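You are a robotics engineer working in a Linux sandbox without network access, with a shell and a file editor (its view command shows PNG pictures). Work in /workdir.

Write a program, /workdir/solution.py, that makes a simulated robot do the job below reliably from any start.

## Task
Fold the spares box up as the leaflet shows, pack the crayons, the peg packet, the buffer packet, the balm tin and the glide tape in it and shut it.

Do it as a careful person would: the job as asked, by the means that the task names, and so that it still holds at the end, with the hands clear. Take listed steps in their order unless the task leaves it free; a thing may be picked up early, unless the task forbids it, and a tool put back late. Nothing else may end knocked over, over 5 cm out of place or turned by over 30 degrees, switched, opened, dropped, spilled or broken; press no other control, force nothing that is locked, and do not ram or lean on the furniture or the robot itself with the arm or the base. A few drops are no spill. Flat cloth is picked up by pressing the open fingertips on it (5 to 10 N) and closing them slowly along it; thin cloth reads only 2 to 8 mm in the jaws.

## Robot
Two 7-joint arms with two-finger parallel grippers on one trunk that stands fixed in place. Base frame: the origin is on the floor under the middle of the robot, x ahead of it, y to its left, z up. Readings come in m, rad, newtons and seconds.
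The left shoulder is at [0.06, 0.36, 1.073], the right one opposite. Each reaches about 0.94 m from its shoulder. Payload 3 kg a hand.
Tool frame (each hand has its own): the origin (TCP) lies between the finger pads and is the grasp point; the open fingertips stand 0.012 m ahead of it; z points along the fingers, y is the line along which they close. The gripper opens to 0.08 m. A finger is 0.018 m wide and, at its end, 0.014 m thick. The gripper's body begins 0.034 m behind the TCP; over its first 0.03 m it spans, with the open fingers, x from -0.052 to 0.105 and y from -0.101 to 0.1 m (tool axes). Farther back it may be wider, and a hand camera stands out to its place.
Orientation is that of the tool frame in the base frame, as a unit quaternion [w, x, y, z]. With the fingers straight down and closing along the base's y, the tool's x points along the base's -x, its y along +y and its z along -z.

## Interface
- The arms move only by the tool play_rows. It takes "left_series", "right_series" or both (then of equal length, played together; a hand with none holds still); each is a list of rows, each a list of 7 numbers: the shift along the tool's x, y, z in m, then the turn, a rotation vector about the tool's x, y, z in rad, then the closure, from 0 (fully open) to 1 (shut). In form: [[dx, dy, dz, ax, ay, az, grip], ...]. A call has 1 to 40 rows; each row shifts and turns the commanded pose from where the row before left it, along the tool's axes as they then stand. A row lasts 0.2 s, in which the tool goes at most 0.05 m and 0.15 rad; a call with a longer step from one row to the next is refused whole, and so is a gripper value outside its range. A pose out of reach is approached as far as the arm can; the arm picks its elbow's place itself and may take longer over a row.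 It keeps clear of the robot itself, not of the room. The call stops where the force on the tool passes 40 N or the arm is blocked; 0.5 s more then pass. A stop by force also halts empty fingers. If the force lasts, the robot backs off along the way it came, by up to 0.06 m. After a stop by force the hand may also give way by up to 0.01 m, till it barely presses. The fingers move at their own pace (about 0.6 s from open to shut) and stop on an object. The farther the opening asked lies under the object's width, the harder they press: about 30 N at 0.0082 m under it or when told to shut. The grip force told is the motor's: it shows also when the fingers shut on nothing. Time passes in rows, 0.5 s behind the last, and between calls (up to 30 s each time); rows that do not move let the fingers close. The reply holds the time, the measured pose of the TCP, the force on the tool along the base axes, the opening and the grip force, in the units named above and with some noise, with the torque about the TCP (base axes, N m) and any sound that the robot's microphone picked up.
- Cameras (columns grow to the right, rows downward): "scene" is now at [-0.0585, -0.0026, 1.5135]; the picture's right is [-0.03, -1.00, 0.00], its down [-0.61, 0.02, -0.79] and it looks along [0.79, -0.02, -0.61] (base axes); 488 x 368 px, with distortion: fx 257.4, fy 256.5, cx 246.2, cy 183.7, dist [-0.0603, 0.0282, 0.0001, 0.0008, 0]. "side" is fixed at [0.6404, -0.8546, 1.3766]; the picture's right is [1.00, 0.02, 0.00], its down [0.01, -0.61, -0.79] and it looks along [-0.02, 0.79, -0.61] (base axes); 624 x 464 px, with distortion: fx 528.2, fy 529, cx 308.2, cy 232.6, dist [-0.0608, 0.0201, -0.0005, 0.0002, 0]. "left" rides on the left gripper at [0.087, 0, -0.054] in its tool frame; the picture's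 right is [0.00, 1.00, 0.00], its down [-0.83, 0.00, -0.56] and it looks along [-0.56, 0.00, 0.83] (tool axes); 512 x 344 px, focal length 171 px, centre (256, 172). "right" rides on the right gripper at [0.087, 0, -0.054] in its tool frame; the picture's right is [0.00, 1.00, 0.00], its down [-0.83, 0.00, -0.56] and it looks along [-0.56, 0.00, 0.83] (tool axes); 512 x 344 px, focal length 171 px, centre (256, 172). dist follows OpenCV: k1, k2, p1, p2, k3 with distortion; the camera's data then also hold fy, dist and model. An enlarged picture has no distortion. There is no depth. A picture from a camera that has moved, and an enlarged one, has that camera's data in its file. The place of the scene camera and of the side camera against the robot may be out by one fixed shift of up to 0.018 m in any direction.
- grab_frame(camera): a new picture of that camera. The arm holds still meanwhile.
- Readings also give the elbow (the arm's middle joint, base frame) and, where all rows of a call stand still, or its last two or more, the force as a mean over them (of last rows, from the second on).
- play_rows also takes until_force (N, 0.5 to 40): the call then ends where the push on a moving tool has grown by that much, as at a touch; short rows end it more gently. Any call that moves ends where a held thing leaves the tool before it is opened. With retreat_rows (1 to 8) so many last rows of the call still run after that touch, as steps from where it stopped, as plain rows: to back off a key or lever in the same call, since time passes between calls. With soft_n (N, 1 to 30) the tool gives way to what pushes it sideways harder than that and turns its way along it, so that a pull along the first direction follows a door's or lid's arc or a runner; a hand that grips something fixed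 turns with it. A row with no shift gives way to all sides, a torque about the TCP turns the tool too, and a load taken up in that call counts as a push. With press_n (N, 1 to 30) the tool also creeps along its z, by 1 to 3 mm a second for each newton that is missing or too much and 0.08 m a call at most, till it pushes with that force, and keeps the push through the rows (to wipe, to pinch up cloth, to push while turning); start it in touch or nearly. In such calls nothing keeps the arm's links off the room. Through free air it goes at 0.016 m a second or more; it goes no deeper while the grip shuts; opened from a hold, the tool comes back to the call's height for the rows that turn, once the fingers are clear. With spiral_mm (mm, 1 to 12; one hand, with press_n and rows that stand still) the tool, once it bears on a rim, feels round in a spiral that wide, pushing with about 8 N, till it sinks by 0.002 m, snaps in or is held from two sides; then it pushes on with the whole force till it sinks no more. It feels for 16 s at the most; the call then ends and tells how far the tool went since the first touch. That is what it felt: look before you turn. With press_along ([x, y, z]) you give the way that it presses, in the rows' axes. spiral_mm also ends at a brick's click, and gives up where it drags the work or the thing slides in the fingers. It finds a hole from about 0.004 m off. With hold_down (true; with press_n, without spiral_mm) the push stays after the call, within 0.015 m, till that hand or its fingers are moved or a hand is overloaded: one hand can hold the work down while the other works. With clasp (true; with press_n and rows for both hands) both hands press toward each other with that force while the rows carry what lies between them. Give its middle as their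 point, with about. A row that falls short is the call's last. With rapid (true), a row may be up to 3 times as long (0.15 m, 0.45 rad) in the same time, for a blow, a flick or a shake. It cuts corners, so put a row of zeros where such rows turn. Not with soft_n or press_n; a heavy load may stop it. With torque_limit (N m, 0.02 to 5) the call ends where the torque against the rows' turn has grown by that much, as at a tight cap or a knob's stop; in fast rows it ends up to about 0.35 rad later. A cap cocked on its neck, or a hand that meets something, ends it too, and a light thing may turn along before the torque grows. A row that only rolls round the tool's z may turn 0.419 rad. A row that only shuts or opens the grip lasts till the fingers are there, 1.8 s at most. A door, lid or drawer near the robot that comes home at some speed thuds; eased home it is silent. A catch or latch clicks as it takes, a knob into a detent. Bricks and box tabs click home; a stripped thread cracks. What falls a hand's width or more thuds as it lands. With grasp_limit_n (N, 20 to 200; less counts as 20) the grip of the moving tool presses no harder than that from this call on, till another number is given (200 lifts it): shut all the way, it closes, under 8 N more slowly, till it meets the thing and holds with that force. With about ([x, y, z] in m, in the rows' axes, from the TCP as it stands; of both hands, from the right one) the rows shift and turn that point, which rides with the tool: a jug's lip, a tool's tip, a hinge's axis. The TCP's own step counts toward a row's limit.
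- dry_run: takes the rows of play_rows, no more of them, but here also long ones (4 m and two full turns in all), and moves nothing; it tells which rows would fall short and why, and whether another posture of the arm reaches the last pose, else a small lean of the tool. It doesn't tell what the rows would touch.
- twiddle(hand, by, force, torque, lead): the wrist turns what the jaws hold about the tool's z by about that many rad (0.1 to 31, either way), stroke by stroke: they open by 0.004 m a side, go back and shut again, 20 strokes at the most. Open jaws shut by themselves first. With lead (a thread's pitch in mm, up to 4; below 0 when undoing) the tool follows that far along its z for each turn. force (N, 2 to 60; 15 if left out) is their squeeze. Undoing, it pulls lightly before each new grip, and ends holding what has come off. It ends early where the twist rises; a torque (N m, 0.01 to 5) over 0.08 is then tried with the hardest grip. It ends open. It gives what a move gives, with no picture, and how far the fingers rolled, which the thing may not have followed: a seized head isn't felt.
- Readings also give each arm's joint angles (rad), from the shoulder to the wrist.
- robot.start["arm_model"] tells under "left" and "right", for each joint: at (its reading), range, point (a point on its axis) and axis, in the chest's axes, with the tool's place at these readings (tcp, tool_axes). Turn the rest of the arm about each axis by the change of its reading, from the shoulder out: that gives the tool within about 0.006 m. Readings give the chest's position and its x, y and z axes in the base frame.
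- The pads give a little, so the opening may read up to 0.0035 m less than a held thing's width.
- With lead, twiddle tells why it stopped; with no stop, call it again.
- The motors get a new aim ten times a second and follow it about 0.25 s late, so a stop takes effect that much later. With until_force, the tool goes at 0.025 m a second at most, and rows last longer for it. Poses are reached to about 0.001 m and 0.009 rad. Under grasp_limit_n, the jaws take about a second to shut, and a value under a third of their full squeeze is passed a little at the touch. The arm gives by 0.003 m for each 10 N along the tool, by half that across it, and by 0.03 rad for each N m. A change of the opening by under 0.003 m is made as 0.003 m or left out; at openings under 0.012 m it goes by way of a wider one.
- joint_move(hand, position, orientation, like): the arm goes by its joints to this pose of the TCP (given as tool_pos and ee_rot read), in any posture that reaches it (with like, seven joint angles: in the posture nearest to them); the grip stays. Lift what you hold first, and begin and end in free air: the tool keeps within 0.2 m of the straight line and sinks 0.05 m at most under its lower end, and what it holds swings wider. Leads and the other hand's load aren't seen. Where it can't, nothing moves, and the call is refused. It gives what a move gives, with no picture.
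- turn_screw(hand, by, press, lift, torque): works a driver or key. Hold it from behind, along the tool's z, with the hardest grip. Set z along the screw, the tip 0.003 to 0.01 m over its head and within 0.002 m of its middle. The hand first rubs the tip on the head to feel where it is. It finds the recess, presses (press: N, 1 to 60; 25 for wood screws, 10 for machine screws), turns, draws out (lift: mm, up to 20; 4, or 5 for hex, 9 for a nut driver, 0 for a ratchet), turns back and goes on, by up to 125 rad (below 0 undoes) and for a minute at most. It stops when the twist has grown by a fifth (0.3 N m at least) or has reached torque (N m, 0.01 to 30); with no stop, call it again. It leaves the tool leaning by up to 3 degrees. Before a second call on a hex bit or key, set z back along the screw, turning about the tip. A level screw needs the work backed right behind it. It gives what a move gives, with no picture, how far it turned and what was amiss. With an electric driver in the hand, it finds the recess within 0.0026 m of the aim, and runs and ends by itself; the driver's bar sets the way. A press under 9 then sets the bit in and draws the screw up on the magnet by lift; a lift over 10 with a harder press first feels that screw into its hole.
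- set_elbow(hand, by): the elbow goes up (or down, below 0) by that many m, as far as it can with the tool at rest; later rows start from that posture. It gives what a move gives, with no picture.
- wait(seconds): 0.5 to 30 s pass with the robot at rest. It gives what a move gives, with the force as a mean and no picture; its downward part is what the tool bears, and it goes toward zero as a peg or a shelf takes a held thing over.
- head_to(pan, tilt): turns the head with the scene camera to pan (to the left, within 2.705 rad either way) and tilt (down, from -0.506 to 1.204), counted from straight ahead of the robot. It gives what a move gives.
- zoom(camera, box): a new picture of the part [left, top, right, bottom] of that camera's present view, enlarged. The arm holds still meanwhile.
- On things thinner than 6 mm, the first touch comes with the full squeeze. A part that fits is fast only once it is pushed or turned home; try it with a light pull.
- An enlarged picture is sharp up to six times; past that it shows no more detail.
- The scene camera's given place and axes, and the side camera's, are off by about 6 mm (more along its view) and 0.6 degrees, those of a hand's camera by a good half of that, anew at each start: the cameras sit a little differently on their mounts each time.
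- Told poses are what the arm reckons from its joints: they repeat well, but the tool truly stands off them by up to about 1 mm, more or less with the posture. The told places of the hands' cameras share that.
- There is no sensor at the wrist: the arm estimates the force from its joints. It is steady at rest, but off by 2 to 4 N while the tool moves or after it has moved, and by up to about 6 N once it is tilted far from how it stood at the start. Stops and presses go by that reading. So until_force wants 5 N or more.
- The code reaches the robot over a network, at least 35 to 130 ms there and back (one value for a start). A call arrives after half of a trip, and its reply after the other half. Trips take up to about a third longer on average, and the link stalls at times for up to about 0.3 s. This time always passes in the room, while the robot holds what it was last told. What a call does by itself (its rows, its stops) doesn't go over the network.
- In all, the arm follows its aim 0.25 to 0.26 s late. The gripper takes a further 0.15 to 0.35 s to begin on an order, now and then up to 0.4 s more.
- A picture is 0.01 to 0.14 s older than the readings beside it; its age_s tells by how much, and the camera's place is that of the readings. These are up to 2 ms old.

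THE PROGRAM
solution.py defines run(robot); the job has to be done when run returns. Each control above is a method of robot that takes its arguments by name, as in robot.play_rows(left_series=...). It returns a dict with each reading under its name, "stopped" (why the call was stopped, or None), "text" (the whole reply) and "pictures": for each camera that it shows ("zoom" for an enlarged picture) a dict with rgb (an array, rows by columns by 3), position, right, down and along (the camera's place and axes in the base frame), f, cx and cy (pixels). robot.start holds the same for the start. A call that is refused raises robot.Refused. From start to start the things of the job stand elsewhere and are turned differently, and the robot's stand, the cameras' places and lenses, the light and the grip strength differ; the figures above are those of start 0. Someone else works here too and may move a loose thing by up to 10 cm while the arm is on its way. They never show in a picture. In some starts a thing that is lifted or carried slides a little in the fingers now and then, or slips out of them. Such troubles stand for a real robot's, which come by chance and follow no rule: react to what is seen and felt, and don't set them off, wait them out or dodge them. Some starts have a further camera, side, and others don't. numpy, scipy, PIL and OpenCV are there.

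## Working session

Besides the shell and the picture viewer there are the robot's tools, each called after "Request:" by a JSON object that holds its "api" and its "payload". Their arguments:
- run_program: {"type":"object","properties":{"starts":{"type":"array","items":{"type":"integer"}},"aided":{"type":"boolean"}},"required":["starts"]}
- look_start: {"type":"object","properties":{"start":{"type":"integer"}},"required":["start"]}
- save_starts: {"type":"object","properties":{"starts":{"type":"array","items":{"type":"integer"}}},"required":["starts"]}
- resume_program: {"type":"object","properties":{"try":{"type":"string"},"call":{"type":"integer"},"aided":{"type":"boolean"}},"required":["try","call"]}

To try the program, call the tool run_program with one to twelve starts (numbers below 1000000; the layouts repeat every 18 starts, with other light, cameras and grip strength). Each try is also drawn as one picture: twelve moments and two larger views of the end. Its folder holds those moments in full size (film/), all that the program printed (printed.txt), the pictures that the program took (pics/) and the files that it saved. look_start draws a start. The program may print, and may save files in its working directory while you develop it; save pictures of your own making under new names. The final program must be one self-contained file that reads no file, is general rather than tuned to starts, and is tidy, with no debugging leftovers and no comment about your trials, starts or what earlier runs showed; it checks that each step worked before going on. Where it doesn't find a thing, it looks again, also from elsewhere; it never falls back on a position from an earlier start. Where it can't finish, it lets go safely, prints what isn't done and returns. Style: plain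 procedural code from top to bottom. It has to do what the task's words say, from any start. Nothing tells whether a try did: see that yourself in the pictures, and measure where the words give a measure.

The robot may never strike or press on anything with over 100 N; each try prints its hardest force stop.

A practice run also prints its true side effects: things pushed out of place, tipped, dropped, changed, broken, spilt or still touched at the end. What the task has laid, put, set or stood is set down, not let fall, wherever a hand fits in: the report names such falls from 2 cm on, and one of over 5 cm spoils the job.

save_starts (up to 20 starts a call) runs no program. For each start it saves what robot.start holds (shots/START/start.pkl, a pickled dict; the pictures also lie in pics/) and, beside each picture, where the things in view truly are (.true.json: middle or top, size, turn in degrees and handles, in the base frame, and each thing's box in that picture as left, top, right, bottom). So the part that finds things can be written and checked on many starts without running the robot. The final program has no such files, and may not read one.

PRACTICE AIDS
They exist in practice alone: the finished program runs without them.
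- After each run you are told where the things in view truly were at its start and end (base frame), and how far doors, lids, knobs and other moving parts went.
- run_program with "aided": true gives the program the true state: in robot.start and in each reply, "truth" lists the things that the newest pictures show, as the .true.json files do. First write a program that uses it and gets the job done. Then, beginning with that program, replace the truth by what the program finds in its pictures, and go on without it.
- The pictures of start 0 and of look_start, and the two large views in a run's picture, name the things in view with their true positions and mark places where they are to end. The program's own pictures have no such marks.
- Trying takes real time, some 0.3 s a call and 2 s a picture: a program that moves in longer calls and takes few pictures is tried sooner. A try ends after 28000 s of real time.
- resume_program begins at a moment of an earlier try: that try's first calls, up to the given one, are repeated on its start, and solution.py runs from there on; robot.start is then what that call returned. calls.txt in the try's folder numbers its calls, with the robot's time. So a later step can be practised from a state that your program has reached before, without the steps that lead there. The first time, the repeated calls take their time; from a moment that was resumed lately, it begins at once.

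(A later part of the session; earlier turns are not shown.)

```bash
cd /workdir && cat src/c_see.py
```

```text
# ---------------------------------------------------------------- seeing

def outline_marks():
    """Points along the rims of all panels: panel number, place, outward normal, and whether the rim is cut."""
    marks = []
    for number, (name, (_, corners)) in enumerate(PANELS.items()):
        corners = np.array(corners, float)
        creases = [np.array(c[:2], float) for n, (parent, c) in PANELS.items() if parent and name in (n, parent)]
        for a, b in zip(corners, np.roll(corners, -1, axis=0)):
            along, length = unit(b - a), np.linalg.norm(b - a)
            normal = along[::-1] * [1, -1]
            normal *= np.sign(normal @ (a - corners.mean(axis=0)))
            cut = not any(np.abs((crease - a) @ normal).max() < 0.5 for crease in creases)
            marks += [(number, *a + d * along, 0, *normal, 0, cut) for d in np.arange(4, length - 3, 4)]
    marks = np.array(marks)
    return marks[:, 0].astype(int), marks[:, 1:4], marks[:, 4:7], marks[:, 7] > 0


MARK_PANEL, MARK_PLACE, MARK_NORMAL, MARK_CUT = outline_marks()


def panel_frames(state):
    """For each panel the turn and shift that take it from the flat blank to where it stands."""
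    frames = {}
    for name, (parent, corners) in PANELS.items():
        if parent is None:
            frames[name] = rotation([0, 0, state['yaw']]), np.array([state['x'], state['y'], state['table'] + 1.5])
            continue
        a, b, c = np.c_[corners[:3], np.zeros(3)]
        fold = rotation(unit(b - a) * np.sign(np.cross(b - a, c - a)[2]) * state[name])
        turn, shift = frames[parent]
        frames[name] = turn @ fold, shift + turn @ (a - fold @ a)
    return np.array([f[0] for f in frames.values()]), np.array([f[1] for f in frames.values()])


def picture(hand):
    """A picture of the hand's camera, with a measure of teal that is naught on wood, grey and black."""
    view = dict(arm['robot'].grab_frame(camera=hand)['pictures'][hand], hand=hand)
    return analysed(view)


def analysed(view):
    view['smooth'] = cv2.GaussianBlur(np.asarray(view['rgb'], np.float32), (0, 0), 0.7)
    red, green, blue = cv2.split(view['smooth'])
    view['teal'] = 3 * green - 2 * red - blue
    view['purity'] = np.where((blue > red) & (blue > 0.7 * green), view['teal'] / (green + 8), 0)
    return view


def camera(view, state):
    axes = np.array([view['right'], view['down'], view['along']])
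    error = np.array([state[k] for k in MOUNT[view['hand']]])
    return 1000 * np.array(view['position']) + error[:3] @ axes, rotation(error[3:]) @ axes


def project(view, state, points):
    eye, axes = camera(view, state)
    local = (points - eye) @ axes.T
    return local[..., :2] / np.maximum(local[..., 2:], 1) * view['f'] + [view['cx'], view['cy']]


def sample(image, pixels, outside=np.nan):
    return map_coordinates(image, [pixels[..., 1], pixels[..., 0]], order=1, cval=outside)


def rim_points(view, state, frames):
    """Where the teal ends at each mark, the way out of the panel as the camera sees it, and the rim's seen width."""
    turns, shifts = frames[0][MARK_PANEL], frames[1][MARK_PANEL]
    points = np.einsum('nij,nj->ni', turns, MARK_PLACE) + shifts
    normal, face = np.einsum('nij,nj->ni', turns, MARK_NORMAL), turns[:, :, 2]
    toward = unit(camera(view, state)[0] - points)
    facing, edge_on = (toward * face).sum(1, keepdims=True), (toward * normal).sum(1, keepdims=True)
    out = unit(normal * np.abs(facing) - face * np.sign(facing) * edge_on)
    points += 1.5 * np.where(MARK_CUT[:, None], face * np.sign(facing), out)
    return points, out, np.abs(facing[:, 0]), 3 * edge_on[:, 0]


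def covered(eye, points, frames):
    """For each point and each panel: how far the panel lies before it on the line of sight (NaN if off that line)."""
    ahead = []
    for turn, shift, (_, corners) in zip(*frames, PANELS.values()):
        begin, ray = (eye - shift) @ turn, (points - eye) @ turn
        part = -begin[2] / np.where(np.abs(ray[:, 2]) < 1e-6, 1e-6, ray[:, 2])
        offset = (begin + part[:, None] * ray)[:, None, :2] - corners
        edges = np.roll(corners, -1, axis=0) - corners
        sides = edges[:, 0] * offset[..., 1] - edges[:, 1] * offset[..., 0]
        inside = ((sides > 0).all(axis=1) | (sides < 0).all(axis=1)) & (part > 0)
        ahead.append(np.where(inside, (1 - part) * np.linalg.norm(ray, axis=1), np.nan))
    return np.array(ahead).T


def visible_rims(view, state):
    """The marks at which this camera should see teal end: their numbers, pixels and outward directions."""
    frames, eye = panel_frames(state), camera(view, state)[0]
    points, out, facing, rim = rim_points(view, state, frames)
    hidden = (covered(eye, points - 2 * out, frames) > 2.5).any(axis=1)
    backed = np.isfinite(covered(eye, points - 4 * out, frames)).any(axis=1)
    clear = np.isnan(covered(eye, points + 4 * out, frames)).all(axis=1)
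    pixels = project(view, state, points)
    along = np.cross(out, unit(eye - points))
    way = unit(project(view, state, points + along) - pixels)[:, ::-1] * [1, -1]
    way *= np.sign(((project(view, state, points + out) - pixels) * way).sum(axis=1))[:, None]
    framed = ((pixels > 6) & (pixels < np.array(view['teal'].shape[::-1]) - 7)).all(axis=1)
    numbers = np.flatnonzero(framed & ~hidden & backed & (clear | MARK_CUT & (rim > 2)))
    return numbers, pixels[numbers], way[numbers]


def find_rims(view, state, reach):
    """The visible marks, whether teal ends within `reach` pixels of each, where it does, and the outward way."""
    numbers, pixels, way = visible_rims(view, state)
    steps = np.arange(-reach - 2, reach + 2.1, 0.5)
    line = pixels[:, None] + steps[:, None] * way[:, None]
    teal, purity = sample(view['teal'], line), sample(view['purity'], line)
    drop = np.nan_to_num(teal[:, 2:-6] - teal[:, 6:-2])
    inner, outer = np.fmax(purity[:, :-8], purity[:, 2:-6]), np.fmin(purity[:, 8:], purity[:, 6:-2])
    merit = drop * ((inner > 0.5) & (outer < 0.72 * inner) & (drop > 8)) / (1 + (steps[4:-4] / reach) ** 2)
    rows, best = np.arange(len(numbers)), merit.argmax(axis=1)
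    middle = np.clip(best, 1, drop.shape[1] - 2)
    before, peak, after = (drop[rows, middle + k] for k in (-1, 0, 1))
    offset = steps[4 + middle] + np.clip(0.25 * (after - before) / np.maximum(2 * peak - before - after, 0.1), -1, 1)
    return numbers, merit[rows, best] > 0, pixels + offset[:, None] * way, way


def fit(views, spread, reaches=(8, 5, 3, 2)):
    """Refine the values of `world` that are named in `spread` (name: how far it may be out) on the card's rims."""
    names = list(spread)
    guess, sigma = np.array([world[k] for k in names]), np.array(list(spread.values()))

    def misfit(values):
        state = {**world, **dict(zip(names, values))}
        frames = panel_frames(state)
        return np.concatenate([(values - guess) / sigma] + [
            ((project(view, state, rim_points(view, state, frames)[0][numbers]) - pixels) * way).sum(axis=1)[found]
            for view, (numbers, found, pixels, way) in zip(views, rims)])

    for reach in reaches:
        rims = [find_rims(view, world, reach) for view in views]
        best = least_squares(misfit, [world[k] for k in names], loss='cauchy', f_scale=reach / 4, max_nfev=15)
        world.update(zip(names, best.x))


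def support(views, state, names=tuple(PANELS)):
    """How many of these panels' marks are seen where they should be, and how many should be seen."""
    wanted = [list(PANELS).index(name) for name in names]
    rims = [find_rims(view, state, 1.5) for view in views]
    found = np.concatenate([found[np.isin(MARK_PANEL[numbers], wanted)] for numbers, found, _, _ in rims])
    return found.sum(), max(len(found), 1)


def search_box(views, span, turn):
    """Try places up to `span` mm and `turn` degrees from the one believed, and take the best."""
    steps = np.arange(-span, span + 1, 7)
    grid = np.array([(x, y, 0) for x in steps for y in steps])
    centre, best = np.array([world['x'], world['y'], 0]), (-np.inf,)
    for yaw in world['yaw'] + np.arange(-turn, turn + 1, 4):
        state, score = {**world, 'yaw': yaw}, 0
        for view in views:
            numbers = visible_rims(view, state)[0][::4]
            points, out = (v[numbers] for v in rim_points(view, state, panel_frames(state))[:2])
            teal = (view['purity'] > 0.5).astype(np.float32)
            for offset in (-7, 7):
                pixels = project(view, state, points + offset * out + grid[:, None])
                score = score - np.sign(offset) * sample(teal, pixels, 0.5).sum(axis=1) / max(len(numbers), 1)
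        best = max(best, (score.max(), *(centre + grid[score.argmax()])[:2], yaw))
    world.update(x=best[1], y=best[2], yaw=best[3])


def viewpoints(raised=0):
    """A picture from each hand, from over the two ends of the box."""
    for hand, y in (('right', -140), ('left', 240)):
        rise(hand)
    for hand, y in (('right', -140), ('left', 240)):
        hover(hand, [min(world['x'], 620) + 50, world['y'] + y, world['table'] + 220 + raised, -12, 0, 0, 80])
    return [picture(hand) for hand in HANDS]


def survey(*moved):
    """Find the box again, and the angles of the named creases, which may be anywhere."""
    for raised in (0, 50):
        views = viewpoints(raised)
        if locate(views, moved):
            return views
    raise Failed('the box is not seen as it should be')


def locate(views, moved):
    for span in (0, 126):
        if span:
            search_box(views, span, 32)
        place = {'x': 20, 'y': 20, 'yaw': 10}
        fit(views, place, (8, 5, 3))
        for name in moved:
            carried = [name] + [n for n, (parent, _) in PANELS.items() if parent == name]
            angles = np.arange(-9, 130, 3.0)
            seen = np.array([support(views, {**world, name: a}, carried) for a in angles])
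            world[name] = angles[np.argmax(seen[:, 0] - 0.4 * seen[:, 1] - np.abs(angles - world[name]) / 15)]
        fit(views, {**place, **{name: 3 for name in list(PANELS)[1:]}}, (3, 2, 2))
        found, expected = support(views, world)
        if found > 0.55 * expected:
            return True
    return False


def calibrate():
    """Find the flat blank, and from several views of it the errors of the two camera mounts."""
    views = viewpoints(30)
    search_box(views, 210, 44)
    fit(views, {'x': 20, 'y': 20, 'yaw': 10})
    middle, table = world['y'] + 75, world['table']
    for hand, other in (HANDS, HANDS[::-1]):
        park(other)
        s = SIDE[hand]
        for q in ([660, middle, table + 170, -15, 0, 0], [640, middle + 40 * s, table + 230, 0, 15 * s, -90 * s],
                  [640, middle, table + 200, 15, 0, -170 * s], [670, middle + 130 * s, table + 130, -8, 0, 0]):
            hover(hand, [*q, 80], table + 120)
            views.append(picture(hand))
    mounts = {key: 3 if k < 3 else 0.3 for hand in HANDS for k, key in enumerate(MOUNT[hand])}
    fit(views, {'x': 20, 'y': 20, 'yaw': 10, **mounts}, (10, 6, 3, 2, 2))
    if any(found < 0.55 * expected for found, expected in (support([view], world) for view in views)):
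        raise Failed('the views of the blank do not agree')


def find_edge(views):
    """The table's near edge: its x abreast of the box, and its turn."""
    xs, ys = np.arange(400, 720.0), world['y'] + np.arange(-330, 480, 6.0)
    ground = np.stack([*np.meshgrid(xs, ys), np.full((len(ys), len(xs)), world['table'])], axis=-1)
    points = []
    for view in views:
        red, _, blue = (sample(c, project(view, world, ground)) for c in cv2.split(view['smooth']))
        wood = np.nan_to_num(red - blue)
        step = cv2.filter2D(wood, -1, np.r_[-np.ones(8), 0, np.ones(8)][None] / 8)
        best = step.argmax(axis=1)
        rows = np.arange(len(ys))
        good = (step[rows, best] > 20) & (np.abs(red - blue)[rows, np.maximum(best - 8, 0)] < 25)
        points += list(zip(xs[best[good]], ys[good] - world['y']))
    if len(points) < 40:
        raise Failed("the table's edge is not seen")
    x, y = np.array(points).T
    line = least_squares(lambda p: p[0] + p[1] * y / 100 - x, [np.median(x), 0], loss='cauchy').x
    world.update({'edge': line[0], 'edge y': world['y'], 'edge turn': -np.degrees(np.arctan(line[1] / 100))})


def prism(name, x, y, yaw, foot):
    """The corners of a thing that lies at this place."""
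    size, round_ = THINGS[name][:2]
    turns = np.arange(0, 360, 15)
    ring = np.c_[cos(turns), sin(turns)] if round_ else np.array([(1, 1), (1, -1), (-1, -1), (-1, 1)])
    ring = ring * size[:2] / 2 @ rotation([0, 0, yaw])[:2, :2].T + [x, y]
    return np.vstack([np.c_[ring, np.full(len(ring), z)] for z in (foot, foot + size[2])])


def colours(view, name):
    """Where a picture has the thing's colour, and how much each pixel differs from both wood and card (0 to 1)."""
    (first, last), least = THINGS[name][2:4]
    hue, saturation, value = cv2.split(cv2.cvtColor(view['smooth'] / 255, cv2.COLOR_RGB2HSV))
    own = ((hue - first) % 360 < last - first) & (saturation > least) & (value > 0.1)
    tint = (view['smooth'] + 3) / (view['smooth'].mean(axis=2, keepdims=True) + 3)
    wood = np.median(tint[(hue > 20) & (hue < 60) & (saturation > 0.15) & (saturation < 0.5)], axis=0)
    unlike = np.clip(2 * np.linalg.norm(tint - wood, axis=2) / np.linalg.norm(wood - 1) - 0.7, 0, 1)
    card = (hue > 165) & (hue < 200) & (saturation > 0.3)
    return own, np.where(own, 1, unlike * ~card).astype(np.float32)


def contrast(view, unlike, corners):
    """How much more `unlike` is just inside the outline of these corners than just outside it."""
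    hull = cv2.convexHull(project(view, world, corners).astype(np.float32))[:, 0]
    edges = np.roll(hull, -1, axis=0) - hull
    rim = hull + np.linspace(0.06, 0.94, 8)[:, None, None] * edges
    out = unit(edges)[:, ::-1] * [1, -1]
    reach = np.sqrt(cv2.contourArea(hull)) * np.array([0.025, 0.06, 0.13])[:, None, None, None] * out
    step = sample(unlike, rim - reach, 0.5) - sample(unlike, rim + reach, 0.5)
    return np.average(step.mean(axis=(0, 1)), weights=np.linalg.norm(edges, axis=1))


def find_thing(view, name, foot):
    """The x, y and yaw of a thing whose foot is at this height; None if it isn't seen."""
    size, round_ = THINGS[name][:2]
    own, unlike = colours(view, name)
    count, blobs = cv2.connectedComponents(cv2.dilate(own.astype(np.uint8), np.ones((3, 3), np.uint8)))
    eye, axes = camera(view, world)
    found = []
    for k in range(1, count):
        pixels = np.argwhere(own & (blobs == k))[:, ::-1]
        if len(pixels) < 8:
            continue
        ray = np.r_[(pixels.mean(axis=0) - [view['cx'], view['cy']]) / view['f'], 1] @ axes
        depth = (foot + size[2] - eye[2]) / min(ray[2], -1e-3)
        spot, area = eye + depth * ray, len(pixels) * (depth / view['f']) ** 2
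        if depth > 600 or not 430 < spot[0] < 1060 or not 60 < area < 6000:
            continue

        def misfit(p):
            return -contrast(view, unlike, prism(name, *p, foot))

        steps = np.arange(-4, 5) * size[0] / 9
        tries = [(spot[0] + x, spot[1] + y, yaw) for x in steps for y in steps for yaw in range(0, 1 if round_ else 180, 20)]
        for guess in sorted(tries, key=misfit)[:3]:
            simplex = guess + np.vstack([np.zeros(3), np.diag([4, 4, 8])])
            best = minimize(misfit, guess, method='Nelder-Mead', options={'initial_simplex': simplex, 'xatol': 0.1})
            found.append((best.fun, *best.x))
    return np.array(min(found)[1:]) if found and min(found)[0] < -0.55 else None
```

```bash
cd /workdir && cat src/d_fold.py
```

```text
# ---------------------------------------------------------------- folding

def work(what, action, inside, moved, done):
    """Do a step with the box this far inside the table's edge and look at it, up to three times, till it is done."""
    for _ in range(3):
        try:
            if inside:
                slide(inside)
            action()
        except Failed as why:
            print(f'Broke off while {what}: {why}')
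            back_off()
        survey(*moved)
        if done():
            return
    raise Failed(f'{what} did not work')


def overhang():
    """How far the middle of the box's floor is inside the table's edge."""
    return world['x'] - world['edge'] + (world['y'] - world['edge y']) * np.tan(np.radians(world['edge turn']))


def free_lane():
    """The y for the box at which both ends of the blank are clear of the things on the table."""
    low, high = -200, -20
    for name, spot in world['things'].items():
        x, y, _ = prism(name, *spot, 0).T
        if x.min() < world['x'] + 110 and spot[1] < world['y']:
            low = max(low, y.max() + 196)
        elif x.min() < world['x'] + 90:
            high = min(high, y.min() - 345)
    return np.clip(-120, low + 20, high - 20) if high - low > 40 else (low + high) / 2


def aim_box(inside):
    world.update(y=world['lane'], yaw=world['edge turn'])
    world['x'] -= overhang() - inside


def drag_blank(inside):
    """Slide the flat blank with the fingertips of both hands."""
    def both(height):
        return {'left': [lowest_at([0, 220, height], (0, -10), -90)], 'right': [lowest_at([0, -40, height], (0, 10), 90)]}

    for hand in HANDS:
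        hover(hand, both(130)[hand][0])
    play(both(60))
    play(both(12))
    play(both(-2), step=4)
    aim_box(inside - 0.08 * (overhang() - inside))
    play(both(-2), step=8)
    play(both(6), step=4)
    play(both(80))


def lead_box(inside):
    """Slide the box by its far side, which stands."""
    def pinch(opening):
        side = world['far side']
        return at([96.3 + 38 * cos(side), 35, 1.5 + 38 * sin(side)], (side - 90, 0), 90, opening, (0, 0, 0))

    park('left')
    hover('right', pinch(36))
    go('right', shifted(pinch(36), z=60), step=40)
    go('right', pinch(36), step=12)
    grip('right', 0, grasp_limit_n=20)
    aim_box(inside)
    go('right', pinch(0), step=8)
    grip('right', 30)


def slide(inside):
    """Bring the box into its lane, square to the table's edge and this far inside it."""
    for _ in range(4):
        errors = overhang() - inside, world['y'] - world['lane'], world['yaw'] - world['edge turn']
        if (np.abs(errors) < [8, 15, 3.5]).all():
            return
        (lead_box if world['far side'] > 70 else drag_blank)(inside)
        survey()
    raise Failed('the box does not slide into place')


def start_far_creases():
    """Hold the far panels down and tip the rest of the blank up, so that they stand off the table afterwards."""
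    def under(angle, radius=244, height=0):
        return at([96 - radius * cos(angle), -20, radius * sin(angle) + height], (28, 14), 0, 0, (-9, 0, -6))

    park('right')
    hold('left', (118, 131), (0, 0), -180, 80, push=26)
    hover('right', at([-180, -20, 140]))
    go('right', at([-180, -20, 50], (10, 5)), under(0, 274, -10), under(0, 244, -10), step=25)
    go('right', *map(under, np.linspace(0, 54, 12)), step=10)
    wait(5)
    go('right', *map(under, np.linspace(54, 24, 5)), step=10)
    go('left', shifted(arm['left'], z=16), step=4)
    rise('left')
    go('right', *map(under, np.linspace(24, 0, 5)), under(0, 244, -10), step=8)
    go('right', under(0, 274, -10), at([-180, -20, 50], (10, 5)), at([-180, -20, 140]))
    world['far side'] = world['far wing'] = 24


def fold_far(name, hand, crease, width, top, lean, yaw):
    """Take a raised far panel by its rim with the side of the fingers, and bend it over."""
    def pose(angle):
        if angle >= 80:
            return bearing(crease, (1, 0), angle, width - 11, lean, yaw)
        rim = crease + width * np.array([cos(angle), 0, sin(angle)]) + 1.5 * np.array([sin(angle), 0, -cos(angle)])
        return at(rim - [0.04 * (80 - angle), 0, 0], lean, yaw, 0, (-9, 0, 12 - min(14, rim[2] - 6)))

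    first = np.clip(world[name] - 10, 14, 60)
    outside = shifted(pose(first), x=12)
    hover(hand, outside)
    go(hand, shifted(outside, z=60), shifted(outside, z=10), step=40)
    go(hand, outside, *map(pose, [first, *(a for a in range(20, 80, 10) if a > first)]), step=4)
    go(hand, *map(pose, [90, 100, *np.linspace(110, top, 5)]), step=5)
    crease_for(hand, [sin(top), 0, -cos(top)])
    go(hand, *map(pose, [*np.linspace(top, 85, 5), 70]), step=8)
    go(hand, shifted(arm[hand], x=8))
    rise(hand)
    world[name] = 0.59 * top


def fold_near(name, hand, crease, width, top, lean, holder):
    """Bend a panel that stands over the table's edge up from below."""
    def pose(angle):
        return bearing(crease, (-1, 0), angle, width - 11, lean, 0)

    outside = shifted(pose(-25), x=-40)
    hover(hand, outside)
    go(hand, outside, step=40)
    hold(*holder)
    go(hand, pose(-25), *map(pose, np.linspace(-10, top, 13)), step=6)
    crease_for(hand, [-sin(top), 0, -cos(top)])
    go(hand, *map(pose, np.linspace(top, 60, 6)), step=8)
    rise(holder[0])
    go(holder[0], shifted(arm[holder[0]], y=90 * SIDE[holder[0]], z=50))
    go(hand, shifted(arm[hand], x=-20))
    rise(hand)
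    world[name] = 0.59 * top


def fold_far_side():
    park('right')
    hold('left', (-15, 35), (15, 0), 0, 70)
    fold_far('far side', 'right', np.array([96, -30, 1.5]), 51.5, 152, (-8, 15), 180)


def fold_near_side():
    park('right')
    fold_near('near side', 'left', np.array([-96, 30, 1.5]), 51.5, 152, (48, -10), ('right', (30, -40), (4, 8), 180, 60, 18))


def fold_far_wing():
    park('left')
    hold('right', (-15, 208), (15, 0), 0, 70)
    fold_far('far wing', 'left', np.array([92, 255, 1.5]), 42, 157, (-8, -15), -180)


def fold_near_wing():
    hover('left', at([20, 330, 200], (0, 0), -180))
    fold_near('near wing', 'right', np.array([-92, 216, 1.5]), 42, 157, (46, 12), ('left', (24, 262), (4, -10), -180, 50))


def fold_ear(hand, end, wall):
    """Pinch an ear from above and turn it about its crease."""
    s, e, name = 1 if end == 'far' else -1, 1 if wall == 'back' else -1, f'{end} {wall} ear'
    side = max(world[f'{end} side'], 88)
    upward, inward = np.array([s * cos(side), 0, sin(side)]), np.array([-s * sin(side), 0, cos(side)])
    flip = -180 if name == 'near back ear' else 0

    def pose(angle, opening=0):
        point = [s * 96.3, e * 83, 1.5] + 36 * upward + 44 * (np.array([0, e * cos(angle), 0]) + inward * sin(angle))
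        return at(point, (s * (side - 90), 0), s * e * (angle - 90) + flip, opening, (0, 0, 0))

    first = max(world[name], -5)
    hover(hand, pose(first))
    go(hand, shifted(pose(first, 44), z=70), step=40)
    go(hand, pose(first, 44), step=12)
    grip(hand, 0, grasp_limit_n=20)
    if measured(hand)[6] < 0.5:
        raise Failed('the ear is not in the jaws')
    go(hand, *map(pose, np.linspace(first, 150, 22)[1:]), step=8)
    wait(8)
    go(hand, *map(pose, np.linspace(150, 88, 9)[1:]), step=8)
    grip(hand, 24)
    rise(hand)
    world[name] = 87


def fold_ears(wall):
    hand, holder = ('right', 'left') if wall == 'front' else ('left', 'right')
    park(hand)
    hold(holder, (8, 200 if wall == 'front' else -165), (0, -15 * SIDE[holder]), -90 * SIDE[holder])
    for end in ('far', 'near') if wall == 'front' else ('near', 'far'):
        if world[f'{end} {wall} ear'] < 78:
            fold_ear(hand, end, wall)


def start_front_wall():
    """Lift the front panels by the corner that stands over the table's edge."""
    def pose(angle):
        return bearing(np.array([-84, -86.5, 1.5]), (0, -1), angle, 98, (20, 40), 90)

    park('right')
    hold('left', (-5, 35), (0, 0), 0, 60)
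    outside = shifted(pose(-7), x=-25, y=-12)
    hover('right', outside)
    go('right', shifted(outside, z=60), outside, step=30)
    go('right', pose(-7), step=6)
    go('right', *map(pose, np.linspace(5, 90, 9)), step=8)
    wait(4)
    go('right', *map(pose, np.linspace(80, 30, 5)), step=12)
    go('right', shifted(arm['right'], y=-25))
    world['front wall'] = 46


def roll_front_wall():
    """Stand the front wall up, roll the inner wall over the ears, and press its tabs into their slots."""
    def pushing(angle, height, radius):
        point = [0, -86.5 - radius * cos(angle) - 1.5 * sin(angle), height + radius * sin(angle) - 1.5 * cos(angle)]
        return at(point, (0, 12), 0, 34, (0, 31, 12))

    def astride(height, lean=0, gap=34, opening=None):
        return shifted(at([0, -88.5, height], (0, lean), 0, gap, (0, -gap / 2, 12)), opening=opening)

    park('right')
    hold('left', (0, 85), (0, -10), -90, 80, push=18, top=49)
    outside = shifted(pushing(35, 1.5, 92), y=-20)
    hover('right', outside)
    go('right', shifted(outside, z=60), outside, step=30, grasp_limit_n=24)
    go('right', *[pushing(a, 1.5, 92) for a in (40, 55, 70, 85)], step=8)
    go('right', *[pushing(a, 53, 42) for a in (100, 110, 125, 135, 145, 155, 165, 175)], step=6)
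    go('right', astride(42, 10), astride(30, 5), astride(18), astride(12), step=3)
    for gap in (28, 22, 16):
        go('right', *[astride(11, 0, gap)] * 3, until_force=40)
    arm['clicks'] = 0
    for attempt in range(14):
        # Rocking the shut jaws walks the tabs over the floor; a push then seats them.
        gap = max(measured('right')[6] - 4, 9.5)
        go('right', astride(11, 0, gap, 0), astride(14, 7, gap, 0), astride(11, 0, gap, 0),
           until_force=40, grasp_limit_n=24 if attempt < 7 else 40)
        if gap == 9.5 and measured('right')[6] < 10.2:
            for height in range(7, -8, -2):
                if arm['clicks'] < 2 and force('right')[2] < 28:
                    go('right', astride(height, 0, gap, 0), step=2, until_force=25)
        if arm['clicks'] > 1:
            break
    go('right', *[astride(12, 0, 9.5, 30)] * 4, until_force=40)
    go('right', astride(70, 0, 9.5, 30), step=10)
    if arm['clicks'] > 1:
        world.update({'front wall': 89.5, 'wall top': 81, 'inner wall': 98})


def fold_flap():
    """Crease the flap to less than square: its spring against the inner wall is what keeps the lid shut."""
    crease, top = np.array([-overhang() - 21, 300.5, 1.5]), 139

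    def pose(angle):
        if angle >= 68:
            return bearing(crease, (0, 1), angle, 33, (0, -17), -90)
        rim = crease + 44 * np.array([0, cos(angle), sin(angle)]) + 1.5 * np.array([0, sin(angle), -cos(angle)])
        return at(rim - [0, 0.04 * (80 - angle), 0], (0, -17), -90, 0, (-9, 0, -1))

    park('left')
    hold('right', (8, 182), (0, 10), 90)
    outside = shifted(pose(0), y=15, z=-3)
    hover('left', outside)
    go('left', shifted(outside, z=30))
    go('left', outside, shifted(pose(0), z=-3), *map(pose, (0, 10, 20, 30)), step=4)
    go('left', *map(pose, [40, 50, 60, 80, 90, 100, *np.linspace(110, top, 4)]), step=5)
    crease_for('left', [0, sin(top), -cos(top)])
    go('left', *map(pose, np.linspace(top, 70, 6)), step=8)
    go('left', shifted(arm['left'], y=10))
    world['flap'] = 0.59 * top


def fold_box():
    work('starting the far creases', start_far_creases, 80, ['far side', 'far wing'],
         lambda: min(world['far side'], world['far wing']) > 16)
    work('folding the far side', fold_far_side, 80, ['far side'], lambda: world['far side'] > 78)
    work('folding the near side', fold_near_side, 80, ['near side'], lambda: world['near side'] > 78)
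    for wall in ('front', 'back'):
        ears = [f'near {wall} ear', f'far {wall} ear']
        work(f'folding the {wall} ears', lambda: fold_ears(wall), 80, ears, lambda: min(world[ear] for ear in ears) >= 78)
    work('lifting the front wall', start_front_wall, 54, ['front wall'], lambda: world['front wall'] > 30)
    work('rolling the front wall in', roll_front_wall, 54, ['front wall'], lambda: world['front wall'] > 85)
    work('folding the far wing', fold_far_wing, 75, ['far wing'], lambda: world['far wing'] > 84)
    work('folding the near wing', fold_near_wing, 75, ['near wing'], lambda: world['near wing'] > 84)
    work('folding the flap', fold_flap, 42, ['flap'], lambda: world['flap'] > 60)
```

```bash
cd /workdir && cat src/e_pack.py src/dev.py
```

```text
# ---------------------------------------------------------------- packing

def in_box_frame(points):
    return (np.array(points)[..., :2] - [world['x'], world['y']]) @ box_axes()[:2, :2]


def foot_at(spot):
    """The height of what a thing lies on: the card or the table."""
    X, Y = in_box_frame(spot)
    return world['table'] + (3 if abs(X) < 96 and -86 < Y < 300 else 0)


def spot_of(hand, name):
    view = picture(hand)
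    spot = find_thing(view, name, world['table'])
    return spot if spot is None or foot_at(spot) == world['table'] else find_thing(view, name, foot_at(spot))


def look_for(name):
    """Where a thing lies: on the table at either end of the box, or in the box."""
    looks = [('left', 690, 400), ('right', 690, -250)][::1 if THINGS[name][4][1] > 0 else -1]
    for height in (240, 300):
        for hand, x, y in [looks[0], ('right', world['x'] + 30, 0), ('left', world['x'] + 90, 190), looks[1]]:
            park('left' if hand == 'right' else 'right')
            hover(hand, [x, world['y'] + y, world['table'] + height, -10, 0, 0, 80])
            spot = spot_of(hand, name)
            if spot is not None:
                return spot
    raise Failed(f'the {name} is not seen')


def take(hand, name, spot, grasp):
    """Look at a thing from close by, grip it at the pose that `grasp` gives for its place, and lift it a little."""
    hover(hand, shifted(grasp(spot), z=140))
    for _ in range(4):
        go(hand, shifted(grasp(spot), z=70))
        before, spot = spot, spot_of(hand, name)
        if spot is None or np.linalg.norm((spot - before)[:2]) > 40:
            raise Failed(f'the {name} is not where it was')
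        if np.linalg.norm((spot - before)[:2]) < 8:
            break
    go(hand, shifted(grasp(spot), z=24))
    go(hand, grasp(spot), step=5, until_force=10)
    if arm['reply']['stopped']:
        raise Failed(f'the fingers have met something beside the {name}')
    grip(hand, 0, grasp_limit_n=20)
    if np.abs(measured(hand)[6] + 1 - np.array(THINGS[name][0][:2])).min() > 5:
        raise Failed(f'the {name} is not in the jaws')
    go(hand, shifted(arm[hand], z=28), step=10)


def set_down(hand, pose):
    go(hand, shifted(pose, z=25), step=10)
    go(hand, pose, step=4, until_force=7)
    grip(hand, measured(hand)[6] + 7)
    go(hand, shifted(arm[hand], z=70), step=10)


def grasp_pose(spot, turn, lean, offset, opening):
    """Fingers beside a thing, `offset` from its middle in the direction `turn`, and leaning that way."""
    way = np.array([cos(turn), sin(turn)])
    q = np.array([0, 0, 0, *lean * way, turn, min(opening, 80)])
    q[:3] = [*spot[:2] + offset * way, foot_at(spot) + 12.5] - 7 * tool_axes(q)[:, 2]
    return q


def fetch(hand, name, spot, outward):
    """Take a thing that is too far off for an upright hand with a leaning one, and set it down nearer."""
    size, round_ = THINGS[name][:2]

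    def grasp(place):
        pitch = 90 if size[0] < 70 else 180
        turn = outward if round_ else outward + (place[2] - outward + pitch / 2) % pitch - pitch / 2
        camera_up = SIDE[hand] * (turn - outward) > -25
        q = grasp_pose(place, turn, 38 if camera_up else 20, 0, 80)
        q[5] -= 180 * SIDE[hand] * camera_up
        return q

    def room(place):
        return min([110] + [np.linalg.norm(place - s[:2]) for n, s in world['things'].items() if n != name])

    place = max((np.array([x, SIDE[hand] * y]) for x in (760, 700, 640) for y in (340, 410, 480)), key=room)
    take(hand, name, spot, grasp)
    lifted = np.r_[place, arm[hand][2:]]
    go(hand, lifted, step=20)
    set_down(hand, shifted(lifted, z=-27.5))


def put(hand, name, spot):
    """Carry a thing to its place in the box."""
    size, round_, _, _, (X, Y, yaw, offset) = THINGS[name]
    yaw *= -SIDE[hand]

    def grasp(place):
        return grasp_pose(place, yaw if round_ else yaw + (place[2] - yaw + 90) % 180 - 90, 0, offset, size[1] + 20)

    take(hand, name, spot, grasp)
    slot = at([X + offset * cos(yaw), Y + offset * sin(yaw), 11], yaw=yaw)
    inland = np.r_[at([45, Y, 11])[:3], slot[3:]]
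    go(hand, shifted(arm[hand], z=36), step=15)
    go(hand, shifted(inland, z=60), shifted(slot, z=60), step=25)
    set_down(hand, slot)


def well_placed(name, spot):
    """Whether a thing lies near its own place, and clear of where the wings and the flap come down."""
    X, Y = in_box_frame(prism(name, *spot, 0)).T
    return np.linalg.norm(in_box_frame(spot) - THINGS[name][4][:2]) < 12 and np.abs(X).max() < 88 and Y.min() > -66


def pack(name):
    spot = look_for(name)
    for _ in range(6):
        if well_placed(name, spot):
            world['things'].pop(name, None)
            return
        hand, other = HANDS if spot[1] > world['y'] + 130 else HANDS[::-1]
        reach = spot[:2] - [60, 360 * SIDE[hand]]
        park(other)
        try:
            if np.linalg.norm(reach) > 775 or spot[0] > 815:
                fetch(hand, name, spot, np.degrees(np.arctan2(reach[1], reach[0])))
            else:
                put(hand, name, spot)
        except Failed as why:
            print(f'Broke off while packing the {name}: {why}')
            back_off()
        rise(hand)
        spot = spot_of(hand, name)
        if spot is None:
            spot = look_for(name)
    raise Failed(f'the {name} is not in the box')


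def pack_box():
    for name in THINGS:
        pack(name)
    survey()


# ---------------------------------------------------------------- shutting

def on_lid(back, lid, radius, lean, X=0, roll=0):
    """Shut fingers on the lid, `radius` from its crease; back wall and lid stand at these angles from flat."""
    along, normal = np.array([0, cos(lid), sin(lid)]), np.array([0, sin(lid), -cos(lid)])
    point = np.array([X, 86.5 + 51 * cos(back), 1.5 + 51 * sin(back)]) + radius * along
    tilt = 180 - lid + lean
    corner = 9 * abs(sin(tilt)) * normal + 9 * np.sign(tilt) * (1 - abs(cos(tilt))) * along
    return at(point + 1.5 * normal + corner, (roll, lean), -90)


def shut_lid():
    """Swing the lid over with the left hand; the right one holds the box, then tucks the flap in."""
    def guide(Y, height):
        return at([0, Y, height], (0, 40), 90, 60, (-9, 0, 12))

    def lifting(angle):
        return bearing(np.array([-overhang() - 24, 86.5, 1.5]), (0, 1), angle, 203, (16, -40), -90)

    hover('right', guide(-86, 150))
    go('right', guide(-86, 75))
    go('right', guide(-86, 52), step=3)
    outside = shifted(lifting(0), y=35, z=-10)
    hover('left', outside)
    go('left', shifted(outside, z=50), outside, step=30)
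    go('left', shifted(lifting(0), z=-10), step=6)
    go('left', *map(lifting, np.linspace(0, 40, 6)), step=10)
    go('left', on_lid(50, 55, 145, -45, -50, 8), on_lid(65, 70, 140, -50, -25), on_lid(80, 88, 135, -50),
       on_lid(90, 105, 125, -48), on_lid(90, 120, 110, -45), on_lid(90, 135, 92, -37), on_lid(90, 150, 76, -28), step=8)
    go('right', guide(-92, 64), guide(-104, 75), step=5)
    go('left', on_lid(90, 156, 72, -24), on_lid(90, 162, 70, -22), step=4)
    go('right', guide(-88, 75), guide(-72, 74), step=3)
    play({'left': [on_lid(90, 168, 70, -22)], 'right': [guide(-74, 70)]}, step=2)
    go('right', guide(-100, 75), guide(-130, 150), step=20)
    go('left', *[on_lid(90, a, 70, -22) for a in (174, 180, 186)], step=3)
    wait(8)
    go('left', shifted(arm['left'], z=15), step=3)
    rise('left')
    world.update({'back wall': 88, 'lid': 91, 'flap': 89})


def push_back(inside=125):
    """Push the shut box back onto the table."""
    park('left')
    start = at([-122, 0, 22], opening=80)
    hover('right', start)
    go('right', shifted(start, z=60), start, step=20)
    finish = at([inside - overhang() - 107, 0, 22], opening=80)
    go('right', finish, step=6)
    go('right', shifted(finish, x=-15))
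    world['x'] += inside - overhang()


def shut_box():
    work('shutting the lid', shut_lid, 0, ['lid'], lambda: world['back wall'] + world['lid'] > 172)
    work('pushing the box back', push_back, 0, [], lambda: overhang() > 105)


def run(robot):
    arm.update(robot=robot, reply=robot.start, clicks=0, left=np.zeros(7), right=np.zeros(7))
    arm.update({hand: measured(hand) for hand in HANDS})
    world.update({key: 0 for key in [*PANELS, *MOUNT['left'], *MOUNT['right']]}, x=680, y=-100, yaw=0, table=740)
    try:
        calibrate()
        views = survey()
        find_edge(views)
        world['things'] = {name: spot for view in views for name in THINGS
                           if (spot := find_thing(view, name, world['table'])) is not None}
        world['lane'] = free_lane()
        fold_box()
        pack_box()
        shut_box()
    except (Failed, robot.Refused) as why:
        back_off()
        print(f'Not done: {why}')

# ================= dev =================
import pickle, time, traceback
np.set_printoptions(precision=1,suppress=True,linewidth=220)
LOG=open('log.txt','w'); D={'n':0,'T':{},'k':0}
def log(*a): print(*a,file=LOG,flush=True)
print_=print
def print(*a,**k):
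    if 'file' in k: print_(*a,**k)
    else: print_(*a); log('PRINT',*a)
TN={'left side':'near side','right side':'far side','left front ear':'near front ear','right front ear':'far front ear','left back ear':'near back ear','right back ear':'far back ear','lid flap':'flap','left lid wing':'near wing','right lid wing':'far wing'}
SH={'near side':'sN','far side':'sF','near front ear':'eNf','far front ear':'eFf','near back ear':'eNb','far back ear':'eFb','front wall':'h1','wall top':'h2','inner wall':'h3','back wall':'h4','lid':'h5','flap':'fl','near wing':'wN','far wing':'wF'}
def true_state():
    T=D['T']
    if 'spares box' not in T: return None
    b=T['spares box'][1]; st=dict(world,x=b['centre'][0]*1000,y=b['centre'][1]*1000,yaw=b['yaw']); piv=[]
    for k,(n,t) in T.items():
        m=k.replace('spares box ',''); m=TN.get(m,m)
        if m in SH:
            st[m]=t['now']
            if n>=D['n']-2: piv.append((m,np.array(t['pivot'][:2])*1000))
    def res(p):
        F=panel_frames(dict(st,x=p[0],y=p[1],yaw=p[2])); r=[p[:2]-np.array(b['centre'][:2])*1000,[(p[2]-b['yaw'])*.7]]
        for m,q in piv:
            i=list(PANELS).index(m); c=np.r_[np.mean(PANELS[m][1][:2],0),0]
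            if 'wing' in m: c[1]=219.3
            if 'ear' in m: c[0]=np.sign(c[0])*122.9
            r.append((F[0][i]@c+F[1][i])[:2]-q)
        return np.concatenate(r)
    st['x'],st['y'],st['yaw']=least_squares(res,[st['x'],st['y'],st['yaw']],loss='soft_l1').x
    return st
def dump_world(): return {k:({n:p.round(1).tolist() for n,p in v.items()} if k=='things' else round(float(v),3)) for k,v in world.items()}
class Spy:
    def __init__(s,r): s.r=r; s.start=r.start; s.Refused=r.Refused
    def __getattr__(s,n):
        def f(**k):
            try: r=getattr(s.r,n)(**k)
            except s.Refused as e: D['n']+=1; log(f"#{D['n']} REFUSED {n} {e}",k if n=='joint_move' else ''); raise
            D['n']+=1
            for t in r.get('truth',[]): D['T'][t['name']]=(D['n'],t)
            if n in('play_rows','joint_move','wait'):
                extra=[l[:200] for l in r['text'].split('\n') if l and not l.startswith(('left_','right_','time_s','chest','head pan','left joints','right joints','stops so far'))]
                F={h[0]:np.round(r[h+'_ft_force']) for h in HANDS}; hs=[h for h in HANDS if h+'_series' in k or k.get('hand')==h]
                fr=[x.name for x in traceback.extract_stack() if x.name not in('f','play','go','<lambda>','work','run','<module>','fold_box','_run_code','_run_module_as_main','dev_run')][-2:]
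                A=' '.join(f"{SH[m]}{t['now']:.0f}" for t in r.get('truth',[]) for m in [TN.get(t['name'][11:],t['name'][11:])] if m in SH and abs(t['now']-D.get(m,0))>2)
                for t in r.get('truth',[]):
                    m=TN.get(t['name'][11:],t['name'][11:])
                    if m in SH and abs(t['now']-D.get(m,0))>2: D[m]=t['now']
                log(f"{'!' if extra or r['stopped'] else '.'}#{D['n']}",'>'.join(fr),*[f"{h[0].upper()} z{r[h+'_tool_pos'][2]*1000-752:.1f} w{r[h+'_width']*1000:.1f} q{np.round(np.degrees(r[h+'_joint angles'])).astype(int)}" for h in hs],'F',F['l'],F['r'],A,*extra)
            return r
        return f
_locate=locate
def locate(views,moved):
    before=dict(world); t0=time.process_time(); ok=_locate(views,moved); st=true_state(); D['k']+=1
    pickle.dump(dict(views=[{k:v for k,v in w.items() if k not in('smooth','teal','purity')} for w in views],before=before,moved=moved,true=st,things={k:v[1] for k,v in D['T'].items() if k in THINGS}),open(f"view{D['k']:02d}_{D['n']}.pkl",'wb'))
    f,e=support(views,world)
    s=f"SEE #{D['n']} {ok} {f}/{e} {time.process_time()-t0:.0f}s "+str(np.array([world[k] for k in('x','y','yaw')]))
    if st:
        s+=' err'+str(np.array([world[k]-st[k] for k in('x','y','yaw')]))+' '+' '.join(f"{SH[m]}={st[m]:.0f}"+(f"({world[m]-st[m]:+.0f})" if abs(world[m]-st[m])>2.5 else '') for m in SH if abs(st[m])>2.5 or abs(world[m])>2.5)
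        if USE_TRUTH: world.update(st); ok=True
    else: s+=' '+' '.join(f"{SH[m]}={world[m]:.0f}" for m in SH if abs(world[m])>2.5)
    log(s+(f" in={overhang():.0f}" if 'edge' in world else '')); return ok
_find_thing=find_thing
def find_thing(view,name,*a,**k):
    p=_find_thing(view,name,*a,**k); t=D['T'].get(name); D['k']+=1
    if 'dump' in D: pickle.dump(dict(view={k:v for k,v in view.items() if k not in('smooth','teal','purity')},name=name,world=dict(world),true=t and t[1]),open(f"thing{D['k']:02d}_{D['n']}.pkl",'wb'))
    if t:
        q=np.array([*np.array(t[1]['centre'][:2])*1000,t[1]['yaw']])
        if 'dump' in D: log('THING',name,q,None if p is None else np.r_[p[:2]-q[:2],(p[2]-q[2]+90)%180-90])
        if USE_TRUTH and t[0]>=D['n']-1: return q
    elif 'dump' in D: log('THING',name,p)
    return p
_work=work
def skip(what):
    if 'from' in D and D['from'] in what: del D['from']
    return 'from' in D
def work(what,*a):
    if skip(what): return
    log(f"STEP {what} #{D['n']} STATE",repr((dump_world(),{h:arm[h].round(2).tolist() for h in HANDS}))); _work(what,*a)
_pack=pack
def pack(name):
    if skip('pack '+name): return
    D['dump']=1; log(f"STEP pack {name} #{D['n']} STATE",repr((dump_world(),{h:arm[h].round(2).tolist() for h in HANDS}))); return _pack(name)
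_run=run
def run(robot):
    _run(Spy(robot)); log('END',{k:(np.array(v[1]['centre'])*1000,v[1]['tilt']) for k,v in D['T'].items() if k in THINGS})
```

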